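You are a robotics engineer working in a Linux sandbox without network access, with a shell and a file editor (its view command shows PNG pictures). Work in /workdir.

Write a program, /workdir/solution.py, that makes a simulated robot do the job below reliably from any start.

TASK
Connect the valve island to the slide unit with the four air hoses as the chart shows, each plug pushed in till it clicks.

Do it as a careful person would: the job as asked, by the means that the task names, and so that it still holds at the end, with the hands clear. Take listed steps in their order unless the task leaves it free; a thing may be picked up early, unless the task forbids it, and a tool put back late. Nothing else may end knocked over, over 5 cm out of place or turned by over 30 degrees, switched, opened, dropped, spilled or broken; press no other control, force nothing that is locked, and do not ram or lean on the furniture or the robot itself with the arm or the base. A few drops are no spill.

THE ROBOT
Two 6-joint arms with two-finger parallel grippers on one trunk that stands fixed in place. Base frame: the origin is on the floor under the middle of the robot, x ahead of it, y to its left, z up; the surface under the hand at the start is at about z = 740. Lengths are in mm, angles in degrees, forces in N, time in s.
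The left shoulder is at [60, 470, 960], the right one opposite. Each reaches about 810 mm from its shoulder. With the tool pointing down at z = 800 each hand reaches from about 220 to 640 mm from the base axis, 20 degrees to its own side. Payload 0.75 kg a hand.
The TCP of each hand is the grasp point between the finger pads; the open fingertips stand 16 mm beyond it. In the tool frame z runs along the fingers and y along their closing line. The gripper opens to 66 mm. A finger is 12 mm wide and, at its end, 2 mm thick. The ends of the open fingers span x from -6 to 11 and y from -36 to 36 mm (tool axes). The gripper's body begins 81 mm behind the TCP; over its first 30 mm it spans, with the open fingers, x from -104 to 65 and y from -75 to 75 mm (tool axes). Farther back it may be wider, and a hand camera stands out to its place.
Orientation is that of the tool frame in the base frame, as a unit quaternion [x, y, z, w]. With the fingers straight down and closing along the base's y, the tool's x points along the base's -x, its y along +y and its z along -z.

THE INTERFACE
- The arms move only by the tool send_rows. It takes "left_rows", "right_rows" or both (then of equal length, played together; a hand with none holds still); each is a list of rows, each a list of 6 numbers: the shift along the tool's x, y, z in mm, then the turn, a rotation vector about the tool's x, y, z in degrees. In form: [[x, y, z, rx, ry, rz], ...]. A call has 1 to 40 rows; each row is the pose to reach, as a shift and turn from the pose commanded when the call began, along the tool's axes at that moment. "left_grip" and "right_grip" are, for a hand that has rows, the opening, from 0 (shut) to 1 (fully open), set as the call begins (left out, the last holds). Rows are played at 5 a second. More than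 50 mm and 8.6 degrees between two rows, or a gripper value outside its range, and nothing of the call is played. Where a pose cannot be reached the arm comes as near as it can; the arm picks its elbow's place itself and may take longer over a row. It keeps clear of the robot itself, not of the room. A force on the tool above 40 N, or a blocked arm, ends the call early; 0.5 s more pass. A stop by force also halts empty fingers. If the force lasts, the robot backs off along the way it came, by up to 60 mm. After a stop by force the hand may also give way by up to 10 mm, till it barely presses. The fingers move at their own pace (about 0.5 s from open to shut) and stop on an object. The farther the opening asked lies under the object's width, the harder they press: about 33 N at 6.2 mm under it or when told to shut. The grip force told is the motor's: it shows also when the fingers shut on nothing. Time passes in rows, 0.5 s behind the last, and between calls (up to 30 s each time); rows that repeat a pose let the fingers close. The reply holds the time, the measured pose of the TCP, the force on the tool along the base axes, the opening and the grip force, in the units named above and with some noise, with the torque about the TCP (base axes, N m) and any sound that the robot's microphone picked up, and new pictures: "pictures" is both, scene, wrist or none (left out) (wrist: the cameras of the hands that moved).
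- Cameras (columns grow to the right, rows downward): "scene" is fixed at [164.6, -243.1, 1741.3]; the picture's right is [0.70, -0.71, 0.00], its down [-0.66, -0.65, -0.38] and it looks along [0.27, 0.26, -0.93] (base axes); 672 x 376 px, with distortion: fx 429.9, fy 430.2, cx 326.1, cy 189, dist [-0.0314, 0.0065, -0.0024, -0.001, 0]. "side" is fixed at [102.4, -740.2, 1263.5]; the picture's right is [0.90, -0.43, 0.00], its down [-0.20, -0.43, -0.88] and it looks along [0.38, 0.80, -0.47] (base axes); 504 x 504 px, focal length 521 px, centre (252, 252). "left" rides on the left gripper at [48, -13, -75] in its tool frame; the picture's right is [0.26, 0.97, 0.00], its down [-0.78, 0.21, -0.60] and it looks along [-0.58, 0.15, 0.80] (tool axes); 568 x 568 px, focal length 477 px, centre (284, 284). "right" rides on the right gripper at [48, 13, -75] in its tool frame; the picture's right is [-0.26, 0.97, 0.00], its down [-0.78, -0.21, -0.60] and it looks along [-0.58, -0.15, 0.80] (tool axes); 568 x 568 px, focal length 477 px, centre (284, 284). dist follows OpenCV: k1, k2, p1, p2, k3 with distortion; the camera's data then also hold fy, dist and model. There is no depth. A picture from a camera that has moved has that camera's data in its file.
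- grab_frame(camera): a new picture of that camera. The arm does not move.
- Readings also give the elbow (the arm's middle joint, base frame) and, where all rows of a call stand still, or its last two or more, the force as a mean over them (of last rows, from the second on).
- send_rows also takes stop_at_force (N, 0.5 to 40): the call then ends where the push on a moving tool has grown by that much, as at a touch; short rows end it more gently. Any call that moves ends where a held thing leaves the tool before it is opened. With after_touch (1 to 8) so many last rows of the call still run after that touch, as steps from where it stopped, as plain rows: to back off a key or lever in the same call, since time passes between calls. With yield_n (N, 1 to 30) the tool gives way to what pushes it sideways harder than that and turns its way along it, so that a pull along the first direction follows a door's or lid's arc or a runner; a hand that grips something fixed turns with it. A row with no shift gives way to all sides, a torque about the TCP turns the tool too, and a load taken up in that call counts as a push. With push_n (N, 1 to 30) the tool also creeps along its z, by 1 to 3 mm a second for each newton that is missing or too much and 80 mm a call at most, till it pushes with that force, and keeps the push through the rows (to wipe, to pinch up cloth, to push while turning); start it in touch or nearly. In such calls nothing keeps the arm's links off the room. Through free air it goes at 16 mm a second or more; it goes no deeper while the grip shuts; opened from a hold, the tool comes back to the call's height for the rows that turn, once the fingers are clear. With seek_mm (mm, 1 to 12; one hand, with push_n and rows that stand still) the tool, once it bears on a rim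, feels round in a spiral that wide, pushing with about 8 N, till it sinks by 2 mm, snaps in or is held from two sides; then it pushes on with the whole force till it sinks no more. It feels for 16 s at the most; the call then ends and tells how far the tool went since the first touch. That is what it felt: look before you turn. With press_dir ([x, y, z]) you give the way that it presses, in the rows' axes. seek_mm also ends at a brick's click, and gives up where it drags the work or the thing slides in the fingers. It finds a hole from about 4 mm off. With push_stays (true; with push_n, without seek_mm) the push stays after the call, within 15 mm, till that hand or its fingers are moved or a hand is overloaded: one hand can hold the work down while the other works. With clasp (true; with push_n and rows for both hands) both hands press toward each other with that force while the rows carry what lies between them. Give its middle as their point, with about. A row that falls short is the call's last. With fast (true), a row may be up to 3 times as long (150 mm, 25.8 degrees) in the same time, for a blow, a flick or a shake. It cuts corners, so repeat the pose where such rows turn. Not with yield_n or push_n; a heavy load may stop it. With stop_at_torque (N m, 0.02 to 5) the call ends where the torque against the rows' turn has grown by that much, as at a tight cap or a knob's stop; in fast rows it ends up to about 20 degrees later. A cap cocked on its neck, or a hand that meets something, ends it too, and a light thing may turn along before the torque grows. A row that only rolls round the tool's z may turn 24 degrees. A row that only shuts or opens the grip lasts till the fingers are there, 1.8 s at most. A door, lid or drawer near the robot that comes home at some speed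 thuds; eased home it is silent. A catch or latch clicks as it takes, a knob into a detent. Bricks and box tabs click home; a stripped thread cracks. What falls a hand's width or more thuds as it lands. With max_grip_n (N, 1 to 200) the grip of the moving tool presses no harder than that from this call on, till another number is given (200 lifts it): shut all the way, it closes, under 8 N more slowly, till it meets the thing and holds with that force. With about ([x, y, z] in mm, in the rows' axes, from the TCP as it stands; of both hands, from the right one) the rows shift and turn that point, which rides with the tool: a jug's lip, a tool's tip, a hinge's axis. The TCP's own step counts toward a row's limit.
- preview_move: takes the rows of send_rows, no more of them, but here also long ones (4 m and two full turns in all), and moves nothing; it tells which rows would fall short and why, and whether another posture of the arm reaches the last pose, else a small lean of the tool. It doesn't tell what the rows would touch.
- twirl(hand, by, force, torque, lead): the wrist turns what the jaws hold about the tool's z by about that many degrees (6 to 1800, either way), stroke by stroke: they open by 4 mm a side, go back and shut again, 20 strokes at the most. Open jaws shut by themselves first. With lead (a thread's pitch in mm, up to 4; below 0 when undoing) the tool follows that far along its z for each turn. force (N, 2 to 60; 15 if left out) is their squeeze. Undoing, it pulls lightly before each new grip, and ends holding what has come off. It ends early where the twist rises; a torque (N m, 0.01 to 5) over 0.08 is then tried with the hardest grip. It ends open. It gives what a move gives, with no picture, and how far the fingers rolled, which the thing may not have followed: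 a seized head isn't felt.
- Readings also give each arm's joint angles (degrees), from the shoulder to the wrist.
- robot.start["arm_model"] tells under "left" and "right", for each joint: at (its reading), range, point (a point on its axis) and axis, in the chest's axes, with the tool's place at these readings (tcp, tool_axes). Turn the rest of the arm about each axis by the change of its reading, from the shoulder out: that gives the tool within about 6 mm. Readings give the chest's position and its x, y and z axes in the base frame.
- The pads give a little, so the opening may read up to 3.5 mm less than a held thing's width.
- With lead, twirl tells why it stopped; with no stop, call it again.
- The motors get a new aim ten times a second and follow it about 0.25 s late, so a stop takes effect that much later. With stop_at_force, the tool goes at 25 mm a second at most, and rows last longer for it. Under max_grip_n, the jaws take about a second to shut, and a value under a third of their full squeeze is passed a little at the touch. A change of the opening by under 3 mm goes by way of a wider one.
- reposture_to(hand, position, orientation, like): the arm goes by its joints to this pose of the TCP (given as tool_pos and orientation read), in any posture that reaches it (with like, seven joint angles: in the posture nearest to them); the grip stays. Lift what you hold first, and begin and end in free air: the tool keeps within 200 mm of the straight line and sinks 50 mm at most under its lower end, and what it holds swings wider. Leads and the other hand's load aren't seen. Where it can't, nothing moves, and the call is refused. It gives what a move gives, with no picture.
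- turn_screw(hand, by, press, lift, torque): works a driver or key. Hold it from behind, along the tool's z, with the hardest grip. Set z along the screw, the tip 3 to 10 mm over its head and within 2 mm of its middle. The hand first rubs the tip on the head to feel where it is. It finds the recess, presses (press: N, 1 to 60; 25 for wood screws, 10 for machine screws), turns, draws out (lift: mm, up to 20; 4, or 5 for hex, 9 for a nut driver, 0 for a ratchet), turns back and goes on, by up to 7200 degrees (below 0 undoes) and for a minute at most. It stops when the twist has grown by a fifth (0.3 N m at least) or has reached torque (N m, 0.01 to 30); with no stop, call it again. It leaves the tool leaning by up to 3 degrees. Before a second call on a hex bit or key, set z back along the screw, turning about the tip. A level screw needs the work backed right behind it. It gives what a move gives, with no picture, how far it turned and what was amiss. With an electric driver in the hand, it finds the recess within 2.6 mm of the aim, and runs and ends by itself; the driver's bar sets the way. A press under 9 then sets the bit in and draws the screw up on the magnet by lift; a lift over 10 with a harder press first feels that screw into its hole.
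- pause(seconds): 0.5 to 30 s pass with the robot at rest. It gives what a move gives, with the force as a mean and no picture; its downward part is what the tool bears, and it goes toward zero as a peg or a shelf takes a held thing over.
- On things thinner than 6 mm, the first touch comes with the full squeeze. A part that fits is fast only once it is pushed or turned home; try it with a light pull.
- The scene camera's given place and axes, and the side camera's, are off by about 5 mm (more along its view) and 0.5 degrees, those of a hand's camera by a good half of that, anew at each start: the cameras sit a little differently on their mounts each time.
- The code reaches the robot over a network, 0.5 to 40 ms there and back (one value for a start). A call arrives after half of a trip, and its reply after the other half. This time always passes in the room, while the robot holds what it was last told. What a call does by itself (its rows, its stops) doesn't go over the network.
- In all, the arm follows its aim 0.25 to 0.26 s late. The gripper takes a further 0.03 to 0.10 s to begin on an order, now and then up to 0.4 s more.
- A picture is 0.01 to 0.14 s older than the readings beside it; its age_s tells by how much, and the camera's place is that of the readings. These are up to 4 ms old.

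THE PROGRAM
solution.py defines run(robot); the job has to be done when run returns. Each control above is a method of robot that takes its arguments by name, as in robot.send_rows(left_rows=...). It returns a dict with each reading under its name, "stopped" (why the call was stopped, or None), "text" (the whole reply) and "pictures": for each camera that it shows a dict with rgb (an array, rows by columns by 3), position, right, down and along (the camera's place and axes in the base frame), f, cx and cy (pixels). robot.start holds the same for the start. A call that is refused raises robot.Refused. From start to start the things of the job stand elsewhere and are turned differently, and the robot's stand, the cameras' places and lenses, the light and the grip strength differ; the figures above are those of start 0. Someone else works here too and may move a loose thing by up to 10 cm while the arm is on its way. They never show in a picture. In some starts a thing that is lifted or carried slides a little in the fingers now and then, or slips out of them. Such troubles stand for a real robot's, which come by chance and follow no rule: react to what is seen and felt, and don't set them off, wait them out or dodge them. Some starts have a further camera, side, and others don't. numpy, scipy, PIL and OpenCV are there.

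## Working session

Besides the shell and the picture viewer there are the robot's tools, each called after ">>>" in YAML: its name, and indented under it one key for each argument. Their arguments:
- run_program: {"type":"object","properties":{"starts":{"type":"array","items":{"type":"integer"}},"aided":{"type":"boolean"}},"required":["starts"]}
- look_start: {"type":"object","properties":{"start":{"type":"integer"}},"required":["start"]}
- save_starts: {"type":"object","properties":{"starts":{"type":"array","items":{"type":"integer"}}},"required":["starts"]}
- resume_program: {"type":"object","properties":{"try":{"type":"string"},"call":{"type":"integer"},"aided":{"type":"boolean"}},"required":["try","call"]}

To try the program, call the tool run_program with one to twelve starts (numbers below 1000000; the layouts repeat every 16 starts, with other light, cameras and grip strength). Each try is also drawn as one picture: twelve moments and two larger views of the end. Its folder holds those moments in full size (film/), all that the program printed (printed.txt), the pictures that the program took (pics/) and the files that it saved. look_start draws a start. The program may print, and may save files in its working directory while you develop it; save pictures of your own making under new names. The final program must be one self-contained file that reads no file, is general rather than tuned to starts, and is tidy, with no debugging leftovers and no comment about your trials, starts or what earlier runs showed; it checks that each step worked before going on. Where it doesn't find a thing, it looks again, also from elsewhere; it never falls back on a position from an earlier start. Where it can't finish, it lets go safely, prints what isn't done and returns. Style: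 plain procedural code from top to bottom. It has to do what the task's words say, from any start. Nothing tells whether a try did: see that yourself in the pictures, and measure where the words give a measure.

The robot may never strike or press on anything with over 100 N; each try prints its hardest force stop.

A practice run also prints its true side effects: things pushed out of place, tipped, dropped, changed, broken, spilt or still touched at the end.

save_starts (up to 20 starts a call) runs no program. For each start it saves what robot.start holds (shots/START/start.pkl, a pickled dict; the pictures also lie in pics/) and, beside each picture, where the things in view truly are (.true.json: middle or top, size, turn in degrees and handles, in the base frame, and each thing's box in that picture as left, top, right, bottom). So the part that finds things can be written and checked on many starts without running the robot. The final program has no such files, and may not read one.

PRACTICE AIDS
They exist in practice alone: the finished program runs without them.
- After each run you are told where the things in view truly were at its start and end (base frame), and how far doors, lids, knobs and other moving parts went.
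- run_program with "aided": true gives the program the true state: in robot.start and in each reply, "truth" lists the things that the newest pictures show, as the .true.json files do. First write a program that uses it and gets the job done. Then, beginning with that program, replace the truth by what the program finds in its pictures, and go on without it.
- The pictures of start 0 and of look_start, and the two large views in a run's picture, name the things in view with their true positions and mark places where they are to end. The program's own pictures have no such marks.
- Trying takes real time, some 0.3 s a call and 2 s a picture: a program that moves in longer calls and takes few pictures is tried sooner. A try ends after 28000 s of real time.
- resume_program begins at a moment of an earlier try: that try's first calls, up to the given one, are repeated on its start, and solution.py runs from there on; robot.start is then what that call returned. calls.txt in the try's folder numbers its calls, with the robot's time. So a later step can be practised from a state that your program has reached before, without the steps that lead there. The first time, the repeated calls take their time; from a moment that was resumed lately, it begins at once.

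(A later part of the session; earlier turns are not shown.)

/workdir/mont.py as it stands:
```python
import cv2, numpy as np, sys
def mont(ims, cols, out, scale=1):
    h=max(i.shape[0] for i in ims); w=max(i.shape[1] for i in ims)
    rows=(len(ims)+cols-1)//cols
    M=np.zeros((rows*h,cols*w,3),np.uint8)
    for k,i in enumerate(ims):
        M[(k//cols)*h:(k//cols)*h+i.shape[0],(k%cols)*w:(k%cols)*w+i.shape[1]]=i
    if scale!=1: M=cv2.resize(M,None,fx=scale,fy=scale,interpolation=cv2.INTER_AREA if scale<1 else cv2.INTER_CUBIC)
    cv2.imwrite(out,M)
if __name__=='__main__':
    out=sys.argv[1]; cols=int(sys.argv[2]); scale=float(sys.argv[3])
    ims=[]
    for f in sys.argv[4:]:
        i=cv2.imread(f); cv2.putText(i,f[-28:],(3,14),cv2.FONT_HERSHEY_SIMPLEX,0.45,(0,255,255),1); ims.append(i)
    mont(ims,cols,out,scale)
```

```bash
cd /workdir && grep -h " seen" runs/018_*/out.txt | awk '{printf "%s/%s ", $7, $8} END {print ""}'; ls runs/018_start64/film | tr '\n' ' '; n=$(ls runs/018_start64/snap/*.png | tail -n 2 | tr '\n' ' '); python3 mont.py v/m.png 3 0.9 $n $(ls runs/018_start64/film/*.png | tail -n 1)
```

```text
0.08/1.0 0.28/0.87 -0.42/0.79 -0.2/0.82 -0.34/0.92 0.27/1.0 -0.5/1.0 0.18/1.0 0.14/1.0 -0.95/0.95 -0.29/0.87 0.14/0.9 -0.23/0.92 0.84/0.9 -0.12/0.89 0.63/0.97 0.11/1.0 -0.41/0.87 -0.47/0.92 0.37/1.0 -0.58/0.92 -0.12/0.97 -0.62/0.84 0.55/1.0 0.26/1.0 -0.51/0.89 -0.17/0.92 0.33/0.97 -0.57/0.92 -0.23/1.0 -0.58/0.82 0.12/1.0 -0.08/1.0 -0.6/0.97 -0.27/0.97 0.46/1.0 -0.65/0.92 -0.07/1.0 -0.87/0.87 -0.18/1.0 -0.35/0.95 0.12/1.0 -0.05/1.0 0.41/1.0 0.46/0.95 0.29/1.0 -0.4/0.92 0.22/0.97 
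00_0s.png 01_35s.png 02_68s.png 03_103s.png 04_133s.png 05_169s.png 06_213s.png 07_265s.png 08_329s.png 09_408s.png 10_509s.png 11_611s.png 
```

View /workdir/v/m.png

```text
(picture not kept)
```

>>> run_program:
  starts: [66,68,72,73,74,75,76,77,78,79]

```text
start 66: the program ran to its end; ended at 646 s after 251 calls; force stops 0; side effects: none; picture: runs/019_start66/film.png
truly, at the start (base frame, mm): blue air hose middle [429.0, -75.0, 743.0]; blue plug middle [486.0, 217.0, 746.0], turned 159.0 degrees; blue plug middle [373.0, -367.0, 746.0], turned 160.0 degrees; yellow air hose middle [290.0, -91.0, 743.0]; yellow plug middle [317.0, 206.0, 746.0], turned 171.0 degrees; yellow plug middle [264.0, -387.0, 746.0], turned 171.0 degrees; red air hose middle [419.0, -218.0, 743.0]; red plug middle [501.0, 66.0, 746.0], turned 149.0 degrees; red plug middle [372.0, -511.0, 746.0], turned 168.0 degrees; green air hose middle [347.0, -216.0, 743.0]; green plug middle [387.0, 79.0, 746.0], turned 168.0 degrees; green plug middle [308.0, -511.0, 746.0], turned 169.0 degrees; hose chart middle [800.0, -317.0, 873.0], turned -101.0 degrees
truly, at the end (base frame, mm): blue air hose middle [400.0, -194.0, 755.0]; blue plug middle [517.0, 1.0, 780.0], turned -89.0 degrees; blue plug middle [517.0, -401.0, 780.0], turned -91.0 degrees; yellow air hose middle [379.0, -198.0, 758.0]; yellow plug middle [517.0, -43.0, 780.0], turned -90.0 degrees; yellow plug middle [517.0, -357.0, 780.0], turned -95.0 degrees; red air hose middle [368.0, -188.0, 755.0]; red plug middle [517.0, -87.0, 780.0], turned 89.0 degrees; red plug middle [518.0, -269.0, 780.0], turned -94.0 degrees; green air hose middle [368.0, -217.0, 755.0]; green plug middle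 [517.0, -131.0, 780.0], turned -70.0 degrees; green plug middle [517.0, -313.0, 780.0], turned 107.0 degrees

start 68: the program ran to its end; ended at 738 s after 287 calls; force stops 0; side effects: none; picture: runs/019_start68/film.png
truly, at the start (base frame, mm): blue air hose middle [516.0, -81.0, 743.0]; blue plug middle [483.0, 215.0, 746.0], turned -171.0 degrees; blue plug middle [548.0, -377.0, 746.0], turned -176.0 degrees; yellow air hose middle [337.0, -27.0, 743.0]; yellow plug middle [320.0, 270.0, 746.0], turned 179.0 degrees; yellow plug middle [354.0, -324.0, 746.0], turned 180.0 degrees; red air hose middle [543.0, -182.0, 743.0]; red plug middle [509.0, 113.0, 747.0], turned -82.0 degrees; red plug middle [582.0, -477.0, 746.0], turned -178.0 degrees; green air hose middle [488.0, -44.0, 743.0]; green plug middle [546.0, 245.0, 746.0], turned 170.0 degrees; green plug middle [452.0, -336.0, 746.0], turned 172.0 degrees
truly, at the end (base frame, mm): blue air hose middle [449.0, -149.0, 756.0]; blue plug middle [567.0, 51.0, 780.0], turned -88.0 degrees; blue plug middle [567.0, -351.0, 780.0], turned -91.0 degrees; yellow air hose middle [429.0, -146.0, 758.0]; yellow plug middle [567.0, 7.0, 780.0], turned -89.0 degrees; yellow plug middle [567.0, -307.0, 780.0], turned -93.0 degrees; red air hose middle [432.0, -175.0, 754.0]; red plug middle [567.0, -37.0, 780.0], turned 88.0 degrees; red plug middle [567.0, -219.0, 780.0], turned -109.0 degrees; green air hose middle [418.0, -168.0, 755.0]; green plug middle [567.0, -81.0, 780.0], turned 3.0 degrees; green plug middle [567.0, -263.0, 780.0], turned 142.0 degrees

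start 72: the program ran to its end; ended at 665 s after 261 calls; force stops 0; side effects: none; picture: runs/019_start72/film.png
truly, at the start (base frame, mm): blue air hose middle [388.0, 23.0, 743.0]; blue plug middle [332.0, 314.0, 746.0], turned -163.0 degrees; blue plug middle [447.0, -267.0, 746.0], turned -167.0 degrees; yellow air hose middle [254.0, -136.0, 743.0]; yellow plug middle [229.0, 160.0, 746.0], turned -179.0 degrees; yellow plug middle [280.0, -432.0, 746.0], turned -179.0 degrees; red air hose middle [402.0, -62.0, 743.0]; red plug middle [432.0, 233.0, 746.0], turned -179.0 degrees; red plug middle [369.0, -357.0, 746.0], turned 180.0 degrees; green air hose middle [267.0, 5.0, 743.0]; green plug middle [234.0, 301.0, 746.0], turned -178.0 degrees; green plug middle [301.0, -290.0, 746.0], turned -177.0 degrees; hose chart middle [734.0, -68.0, 873.0], turned -108.0 degrees
truly, at the end (base frame, mm): blue air hose middle [350.0, -48.0, 755.0]; blue plug middle [467.0, 151.0, 780.0], turned 160.0 degrees; blue plug middle [467.0, -251.0, 779.0], turned -115.0 degrees; yellow air hose middle [329.0, -45.0, 757.0]; yellow plug middle [467.0, 107.0, 780.0], turned -89.0 degrees; yellow plug middle [467.0, -207.0, 780.0], turned -93.0 degrees; red air hose middle [318.0, -24.0, 756.0]; red plug middle [467.0, 63.0, 780.0], turned 89.0 degrees; red plug middle [467.0, -119.0, 780.0], turned -90.0 degrees; green air hose middle [317.0, -63.0, 756.0]; green plug middle [467.0, 19.0, 780.0], turned -90.0 degrees; green plug middle [467.0, -163.0, 780.0], turned -113.0 degrees

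start 73: the program ran to its end; ended at 813 s after 315 calls; force stops 0; side effects: none; picture: runs/019_start73/film.png
truly, at the start (base frame, mm): blue air hose middle [353.0, -284.0, 743.0]; blue plug middle [346.0, 14.0, 746.0], turned 178.0 degrees; blue plug middle [361.0, -581.0, 746.0], turned 178.0 degrees; yellow air hose middle [284.0, -313.0, 743.0]; yellow plug middle [250.0, -17.0, 746.0], turned -177.0 degrees; yellow plug middle [318.0, -608.0, 746.0], turned -177.0 degrees; red air hose middle [334.0, -132.0, 743.0]; red plug middle [326.0, 165.0, 746.0], turned 178.0 degrees; red plug middle [343.0, -429.0, 746.0], turned 178.0 degrees; green air hose middle [384.0, -152.0, 743.0]; green plug middle [362.0, 145.0, 746.0], turned -180.0 degrees; green plug middle [406.0, -448.0, 746.0], turned -179.0 degrees
truly, at the end (base frame, mm): blue air hose middle [358.0, -207.0, 754.0]; blue plug middle [467.0, 1.0, 780.0], turned -33.0 degrees; blue plug middle [467.0, -401.0, 780.0], turned -90.0 degrees; yellow air hose middle [359.0, -235.0, 757.0]; yellow plug middle [467.0, -43.0, 780.0], turned -88.0 degrees; yellow plug middle [467.0, -357.0, 780.0], turned -93.0 degrees; red air hose middle [317.0, -171.0, 755.0]; red plug middle [467.0, -87.0, 780.0], turned -88.0 degrees; red plug middle [467.0, -269.0, 780.0], turned 173.0 degrees; green air hose middle [395.0, -190.0, 752.0]; green plug middle [467.0, -131.0, 780.0], turned 89.0 degrees; green plug middle [467.0, -313.0, 780.0], turned 95.0 degrees

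start 74: the program ran to its end; ended at 717 s after 270 calls; force stops 0; side effects: none; picture: runs/019_start74/film.png
truly, at the start (base frame, mm): blue air hose middle [431.0, -146.0, 743.0]; blue plug middle [358.0, 142.0, 746.0], turned -139.0 degrees; blue plug middle [508.0, -434.0, 746.0], turned -175.0 degrees; yellow air hose middle [379.0, -80.0, 743.0]; yellow plug middle [418.0, 213.0, 746.0], turned 179.0 degrees; yellow plug middle [348.0, -375.0, 746.0], turned 174.0 degrees; red air hose middle [424.0, -228.0, 744.0]; red plug middle [383.0, 67.0, 747.0], turned -85.0 degrees; red plug middle [465.0, -522.0, 746.0], turned 180.0 degrees; green air hose middle [300.0, -192.0, 743.0]; green plug middle [294.0, 105.0, 746.0], turned 177.0 degrees; green plug middle [306.0, -489.0, 746.0], turned 177.0 degrees
truly, at the end (base frame, mm): blue air hose middle [403.0, -191.0, 755.0]; blue plug middle [517.0, 1.0, 780.0], turned 89.0 degrees; blue plug middle [517.0, -401.0, 780.0], turned 90.0 degrees; yellow air hose middle [427.0, -175.0, 749.0]; yellow plug middle [520.0, 14.0, 746.0], turned 127.0 degrees; yellow plug middle [517.0, -357.0, 780.0], turned -91.0 degrees; red air hose middle [375.0, -144.0, 755.0]; red plug middle [517.0, -87.0, 780.0], turned 89.0 degrees; red plug middle [517.0, -269.0, 780.0], turned -120.0 degrees; green air hose middle [378.0, -181.0, 757.0]; green plug middle [517.0, -131.0, 780.0], turned -81.0 degrees; green plug middle [517.0, -313.0, 780.0], turned -91.0 degrees
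Not done: the yellow hose is not plugged into 1B.

start 75: the program ran to its end; ended at 631 s after 242 calls; force stops 0; side effects: none; picture: runs/019_start75/film.png
truly, at the start (base frame, mm): blue air hose middle [520.0, -189.0, 743.0]; blue plug middle [506.0, 108.0, 746.0], turned -177.0 degrees; blue plug middle [536.0, -486.0, 746.0], turned -174.0 degrees; yellow air hose middle [369.0, -80.0, 743.0]; yellow plug middle [419.0, 213.0, 746.0], turned 167.0 degrees; yellow plug middle [321.0, -374.0, 746.0], turned 167.0 degrees; red air hose middle [500.0, -30.0, 743.0]; red plug middle [475.0, 265.0, 746.0], turned -178.0 degrees; red plug middle [550.0, -322.0, 746.0], turned -176.0 degrees; green air hose middle [441.0, -240.0, 743.0]; green plug middle [452.0, 57.0, 746.0], turned 174.0 degrees; green plug middle [430.0, -537.0, 746.0], turned 174.0 degrees
truly, at the end (base frame, mm): blue air hose middle [431.0, -184.0, 750.0]; blue plug middle [556.0, 18.0, 746.0], turned -40.0 degrees; blue plug middle [567.0, -351.0, 780.0], turned -91.0 degrees; yellow air hose middle [430.0, -153.0, 757.0]; yellow plug middle [567.0, 7.0, 780.0], turned -87.0 degrees; yellow plug middle [567.0, -307.0, 780.0], turned 93.0 degrees; red air hose middle [499.0, -86.0, 757.0]; red plug middle [567.0, -37.0, 780.0], turned -90.0 degrees; red plug middle [567.0, -219.0, 780.0], turned -148.0 degrees; green air hose middle [418.0, -187.0, 756.0]; green plug middle [567.0, -81.0, 780.0], turned 23.0 degrees; green plug middle [567.0, -263.0, 780.0], turned 91.0 degrees
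Not done: the blue hose is not plugged into 1A.

start 76: the program ran to its end; ended at 724 s after 288 calls; force stops 0; side effects: none; picture: runs/019_start76/film.png
truly, at the start (base frame, mm): blue air hose middle [420.0, -108.0, 743.0]; blue plug middle [483.0, 182.0, 746.0], turned 176.0 degrees; blue plug middle [361.0, -398.0, 746.0], turned 171.0 degrees; yellow air hose middle [272.0, -108.0, 743.0]; yellow plug middle [277.0, 190.0, 746.0], turned 175.0 degrees; yellow plug middle [268.0, -405.0, 746.0], turned 176.0 degrees; red air hose middle [456.0, -47.0, 743.0]; red plug middle [459.0, 250.0, 746.0], turned 175.0 degrees; red plug middle [469.0, -344.0, 746.0], turned -178.0 degrees; green air hose middle [447.0, -195.0, 743.0]; green plug middle [504.0, 93.0, 746.0], turned 180.0 degrees; green plug middle [393.0, -486.0, 746.0], turned 173.0 degrees
truly, at the end (base frame, mm): blue air hose middle [398.0, -96.0, 760.0]; blue plug middle [517.0, 101.0, 780.0], turned 85.0 degrees; blue plug middle [517.0, -301.0, 780.0], turned -150.0 degrees; yellow air hose middle [385.0, -108.0, 758.0]; yellow plug middle [518.0, 57.0, 780.0], turned -71.0 degrees; yellow plug middle [517.0, -257.0, 780.0], turned -91.0 degrees; red air hose middle [369.0, -83.0, 755.0]; red plug middle [517.0, 13.0, 780.0], turned -87.0 degrees; red plug middle [517.0, -169.0, 780.0], turned 91.0 degrees; green air hose middle [372.0, -125.0, 752.0]; green plug middle [517.0, -31.0, 780.0], turned 85.0 degrees; green plug middle [517.0, -213.0, 780.0], turned -107.0 degrees

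start 77: the program ran to its end; ended at 729 s after 283 calls; force stops 0; side effects: none; picture: runs/019_start77/film.png
truly, at the start (base frame, mm): blue air hose middle [387.0, -222.0, 743.0]; blue plug middle [359.0, 74.0, 746.0], turned -177.0 degrees; blue plug middle [415.0, -518.0, 746.0], turned -176.0 degrees; yellow air hose middle [324.0, -60.0, 743.0]; yellow plug middle [316.0, 234.0, 746.0], turned -180.0 degrees; yellow plug middle [243.0, -336.0, 746.0], turned 140.0 degrees; red air hose middle [479.0, -80.0, 743.0]; red plug middle [476.0, 218.0, 746.0], turned 177.0 degrees; red plug middle [482.0, -377.0, 746.0], turned 177.0 degrees; green air hose middle [426.0, -85.0, 743.0]; green plug middle [414.0, 212.0, 746.0], turned 178.0 degrees; green plug middle [439.0, -382.0, 746.0], turned 179.0 degrees; hose chart middle [761.0, -195.0, 873.0], turned -74.0 degrees
truly, at the end (base frame, mm): blue air hose middle [398.0, -148.0, 762.0]; blue plug middle [517.0, 51.0, 780.0], turned -76.0 degrees; blue plug middle [517.0, -351.0, 780.0], turned -90.0 degrees; yellow air hose middle [380.0, -151.0, 757.0]; yellow plug middle [517.0, 7.0, 780.0], turned -90.0 degrees; yellow plug middle [517.0, -307.0, 780.0], turned -91.0 degrees; red air hose middle [387.0, -119.0, 756.0]; red plug middle [517.0, -37.0, 780.0], turned -90.0 degrees; red plug middle [517.0, -219.0, 780.0], turned 134.0 degrees; green air hose middle [402.0, -190.0, 761.0]; green plug middle [517.0, -81.0, 780.0], turned -88.0 degrees; green plug middle [517.0, -263.0, 780.0], turned -119.0 degrees

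start 78: the program ran to its end; ended at 638 s after 254 calls; force stops 0; side effects: none; picture: runs/019_start78/film.png
truly, at the start (base frame, mm): blue air hose middle [315.0, -96.0, 744.0]; blue plug middle [331.0, 199.0, 746.0], turned -177.0 degrees; blue plug middle [308.0, -392.0, 746.0], turned 175.0 degrees; yellow air hose middle [231.0, -83.0, 743.0]; yellow plug middle [219.0, 214.0, 746.0], turned 178.0 degrees; yellow plug middle [243.0, -380.0, 746.0], turned 179.0 degrees; red air hose middle [325.0, -18.0, 743.0]; red plug middle [313.0, 275.0, 746.0], turned 162.0 degrees; red plug middle [352.0, -313.0, 746.0], turned -175.0 degrees; green air hose middle [316.0, 2.0, 743.0]; green plug middle [364.0, 290.0, 746.0], turned -178.0 degrees; green plug middle [276.0, -290.0, 746.0], turned 171.0 degrees
truly, at the end (base frame, mm): blue air hose middle [349.0, -47.0, 757.0]; blue plug middle [467.0, 151.0, 780.0], turned 33.0 degrees; blue plug middle [467.0, -251.0, 779.0], turned -133.0 degrees; yellow air hose middle [329.0, -49.0, 759.0]; yellow plug middle [467.0, 107.0, 780.0], turned -35.0 degrees; yellow plug middle [467.0, -207.0, 780.0], turned -90.0 degrees; red air hose middle [322.0, -5.0, 756.0]; red plug middle [468.0, 63.0, 780.0], turned 33.0 degrees; red plug middle [467.0, -119.0, 780.0], turned -176.0 degrees; green air hose middle [319.0, -58.0, 754.0]; green plug middle [467.0, 19.0, 780.0], turned -80.0 degrees; green plug middle [467.0, -163.0, 780.0], turned 91.0 degrees

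start 79: the program ran to its end; ended at 600 s after 237 calls; force stops 0; side effects: none; picture: runs/019_start79/film.png
truly, at the start (base frame, mm): blue air hose middle [431.0, 43.0, 743.0]; blue plug middle [421.0, 340.0, 746.0], turned 178.0 degrees; blue plug middle [441.0, -254.0, 746.0], turned 178.0 degrees; yellow air hose middle [315.0, 56.0, 743.0]; yellow plug middle [327.0, 353.0, 746.0], turned 174.0 degrees; yellow plug middle [309.0, -241.0, 746.0], turned 172.0 degrees; red air hose middle [452.0, -82.0, 743.0]; red plug middle [444.0, 216.0, 746.0], turned 178.0 degrees; red plug middle [461.0, -379.0, 746.0], turned 178.0 degrees; green air hose middle [325.0, -68.0, 743.0]; green plug middle [315.0, 229.0, 747.0], turned -87.0 degrees; green plug middle [327.0, -366.0, 746.0], turned -179.0 degrees
truly, at the end (base frame, mm): blue air hose middle [408.0, -40.0, 756.0]; blue plug middle [517.0, 151.0, 780.0], turned -65.0 degrees; blue plug middle [517.0, -251.0, 780.0], turned -119.0 degrees; yellow air hose middle [379.0, -47.0, 759.0]; yellow plug middle [517.0, 107.0, 780.0], turned -103.0 degrees; yellow plug middle [517.0, -207.0, 780.0], turned -94.0 degrees; red air hose middle [378.0, 3.0, 755.0]; red plug middle [517.0, 63.0, 780.0], turned 89.0 degrees; red plug middle [517.0, -119.0, 780.0], turned 148.0 degrees; green air hose middle [373.0, -42.0, 756.0]; green plug middle [517.0, 19.0, 780.0], turned -85.0 degrees; green plug middle [517.0, -163.0, 780.0], turned -97.0 degrees
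```

```bash
cd /workdir && python3 summ.py 019
```

```text
019_start66  |[250 643s] CHECK {} {} |END@251 8
019_start68  |@59 r2 l t-10 r0 RELOC PUT |@101 b7 r t20 r30 tw RELOC PUT |@143 g3 l t20 r0 RELOC PUT |[286 734s] CHECK {} {} |END@287 8
019_start72  |@36 b7 r t30 r30 tw RELOC PUT |[260 661s] CHECK {} {} |END@261 8
019_start73  |@81 y1 r t25 r10 W10.3 |@120 g3 l t30 r0 RELOC PUT |@133 g3 r t25 r-20 OK1 |@170 r2 l t30 r0 OK4 |[314 810s] CHECK {} {} |END@315 8
019_start74  |@111 r2 r t30 r0 OK1 |@147 r4 r t25 r0 OK0 ? ? |@174 y1 NOPLAN |@175 y1 NOPLAN |@176 y1 NOPLAN |@177 y1 NOPLAN |@178 b0 r t10 r-40 RELOC PUT |@219 b7 r t-10 r35 RELOC PUT |@259 y1 NOPLAN |@260 y1 NOPLAN |@261 y1 NOPLAN |@262 y1 NOPLAN |@263 y1 NOPLAN |@264 y1 NOPLAN |@265 y1 NOPLAN |@266 y1 NOPLAN |[269 714s] CHECK {} {} |END@270 7
019_start75  |@34 r4 r t30 r25 RELOC PUT |@201 b0 NOPLAN |@202 b0 NOPLAN |@203 b0 NOPLAN |@204 b0 NOPLAN |@231 b0 NOPLAN |@232 b0 NOPLAN |@233 b0 NOPLAN |@234 b0 NOPLAN |@235 b0 NOPLAN |@236 b0 NOPLAN |@237 b0 NOPLAN |@238 b0 NOPLAN |[241 628s] CHECK {} {} |END@242 7
019_start76  |@35 g3 l t20 r-30 RELOC PUT |@46 g3 r t35 r-10 OK1 |@183 y6 r t25 r-10 PUT |[287 721s] CHECK {} {} |END@288 8
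019_start77  |@34 r4 r t20 r25 tw RELOC PUT |@150 y1 l t30 r0 OK0 ? ? ? ? ? ? ? ? ? ? ? ? ? ? |[282 726s] CHECK {} {} |END@283 8
019_start78  |@135 y1 l t10 r25 RELOC PUT |[253 635s] CHECK {} {} |END@254 8
019_start79  |[236 596s] CHECK {} {} |END@237 8
```

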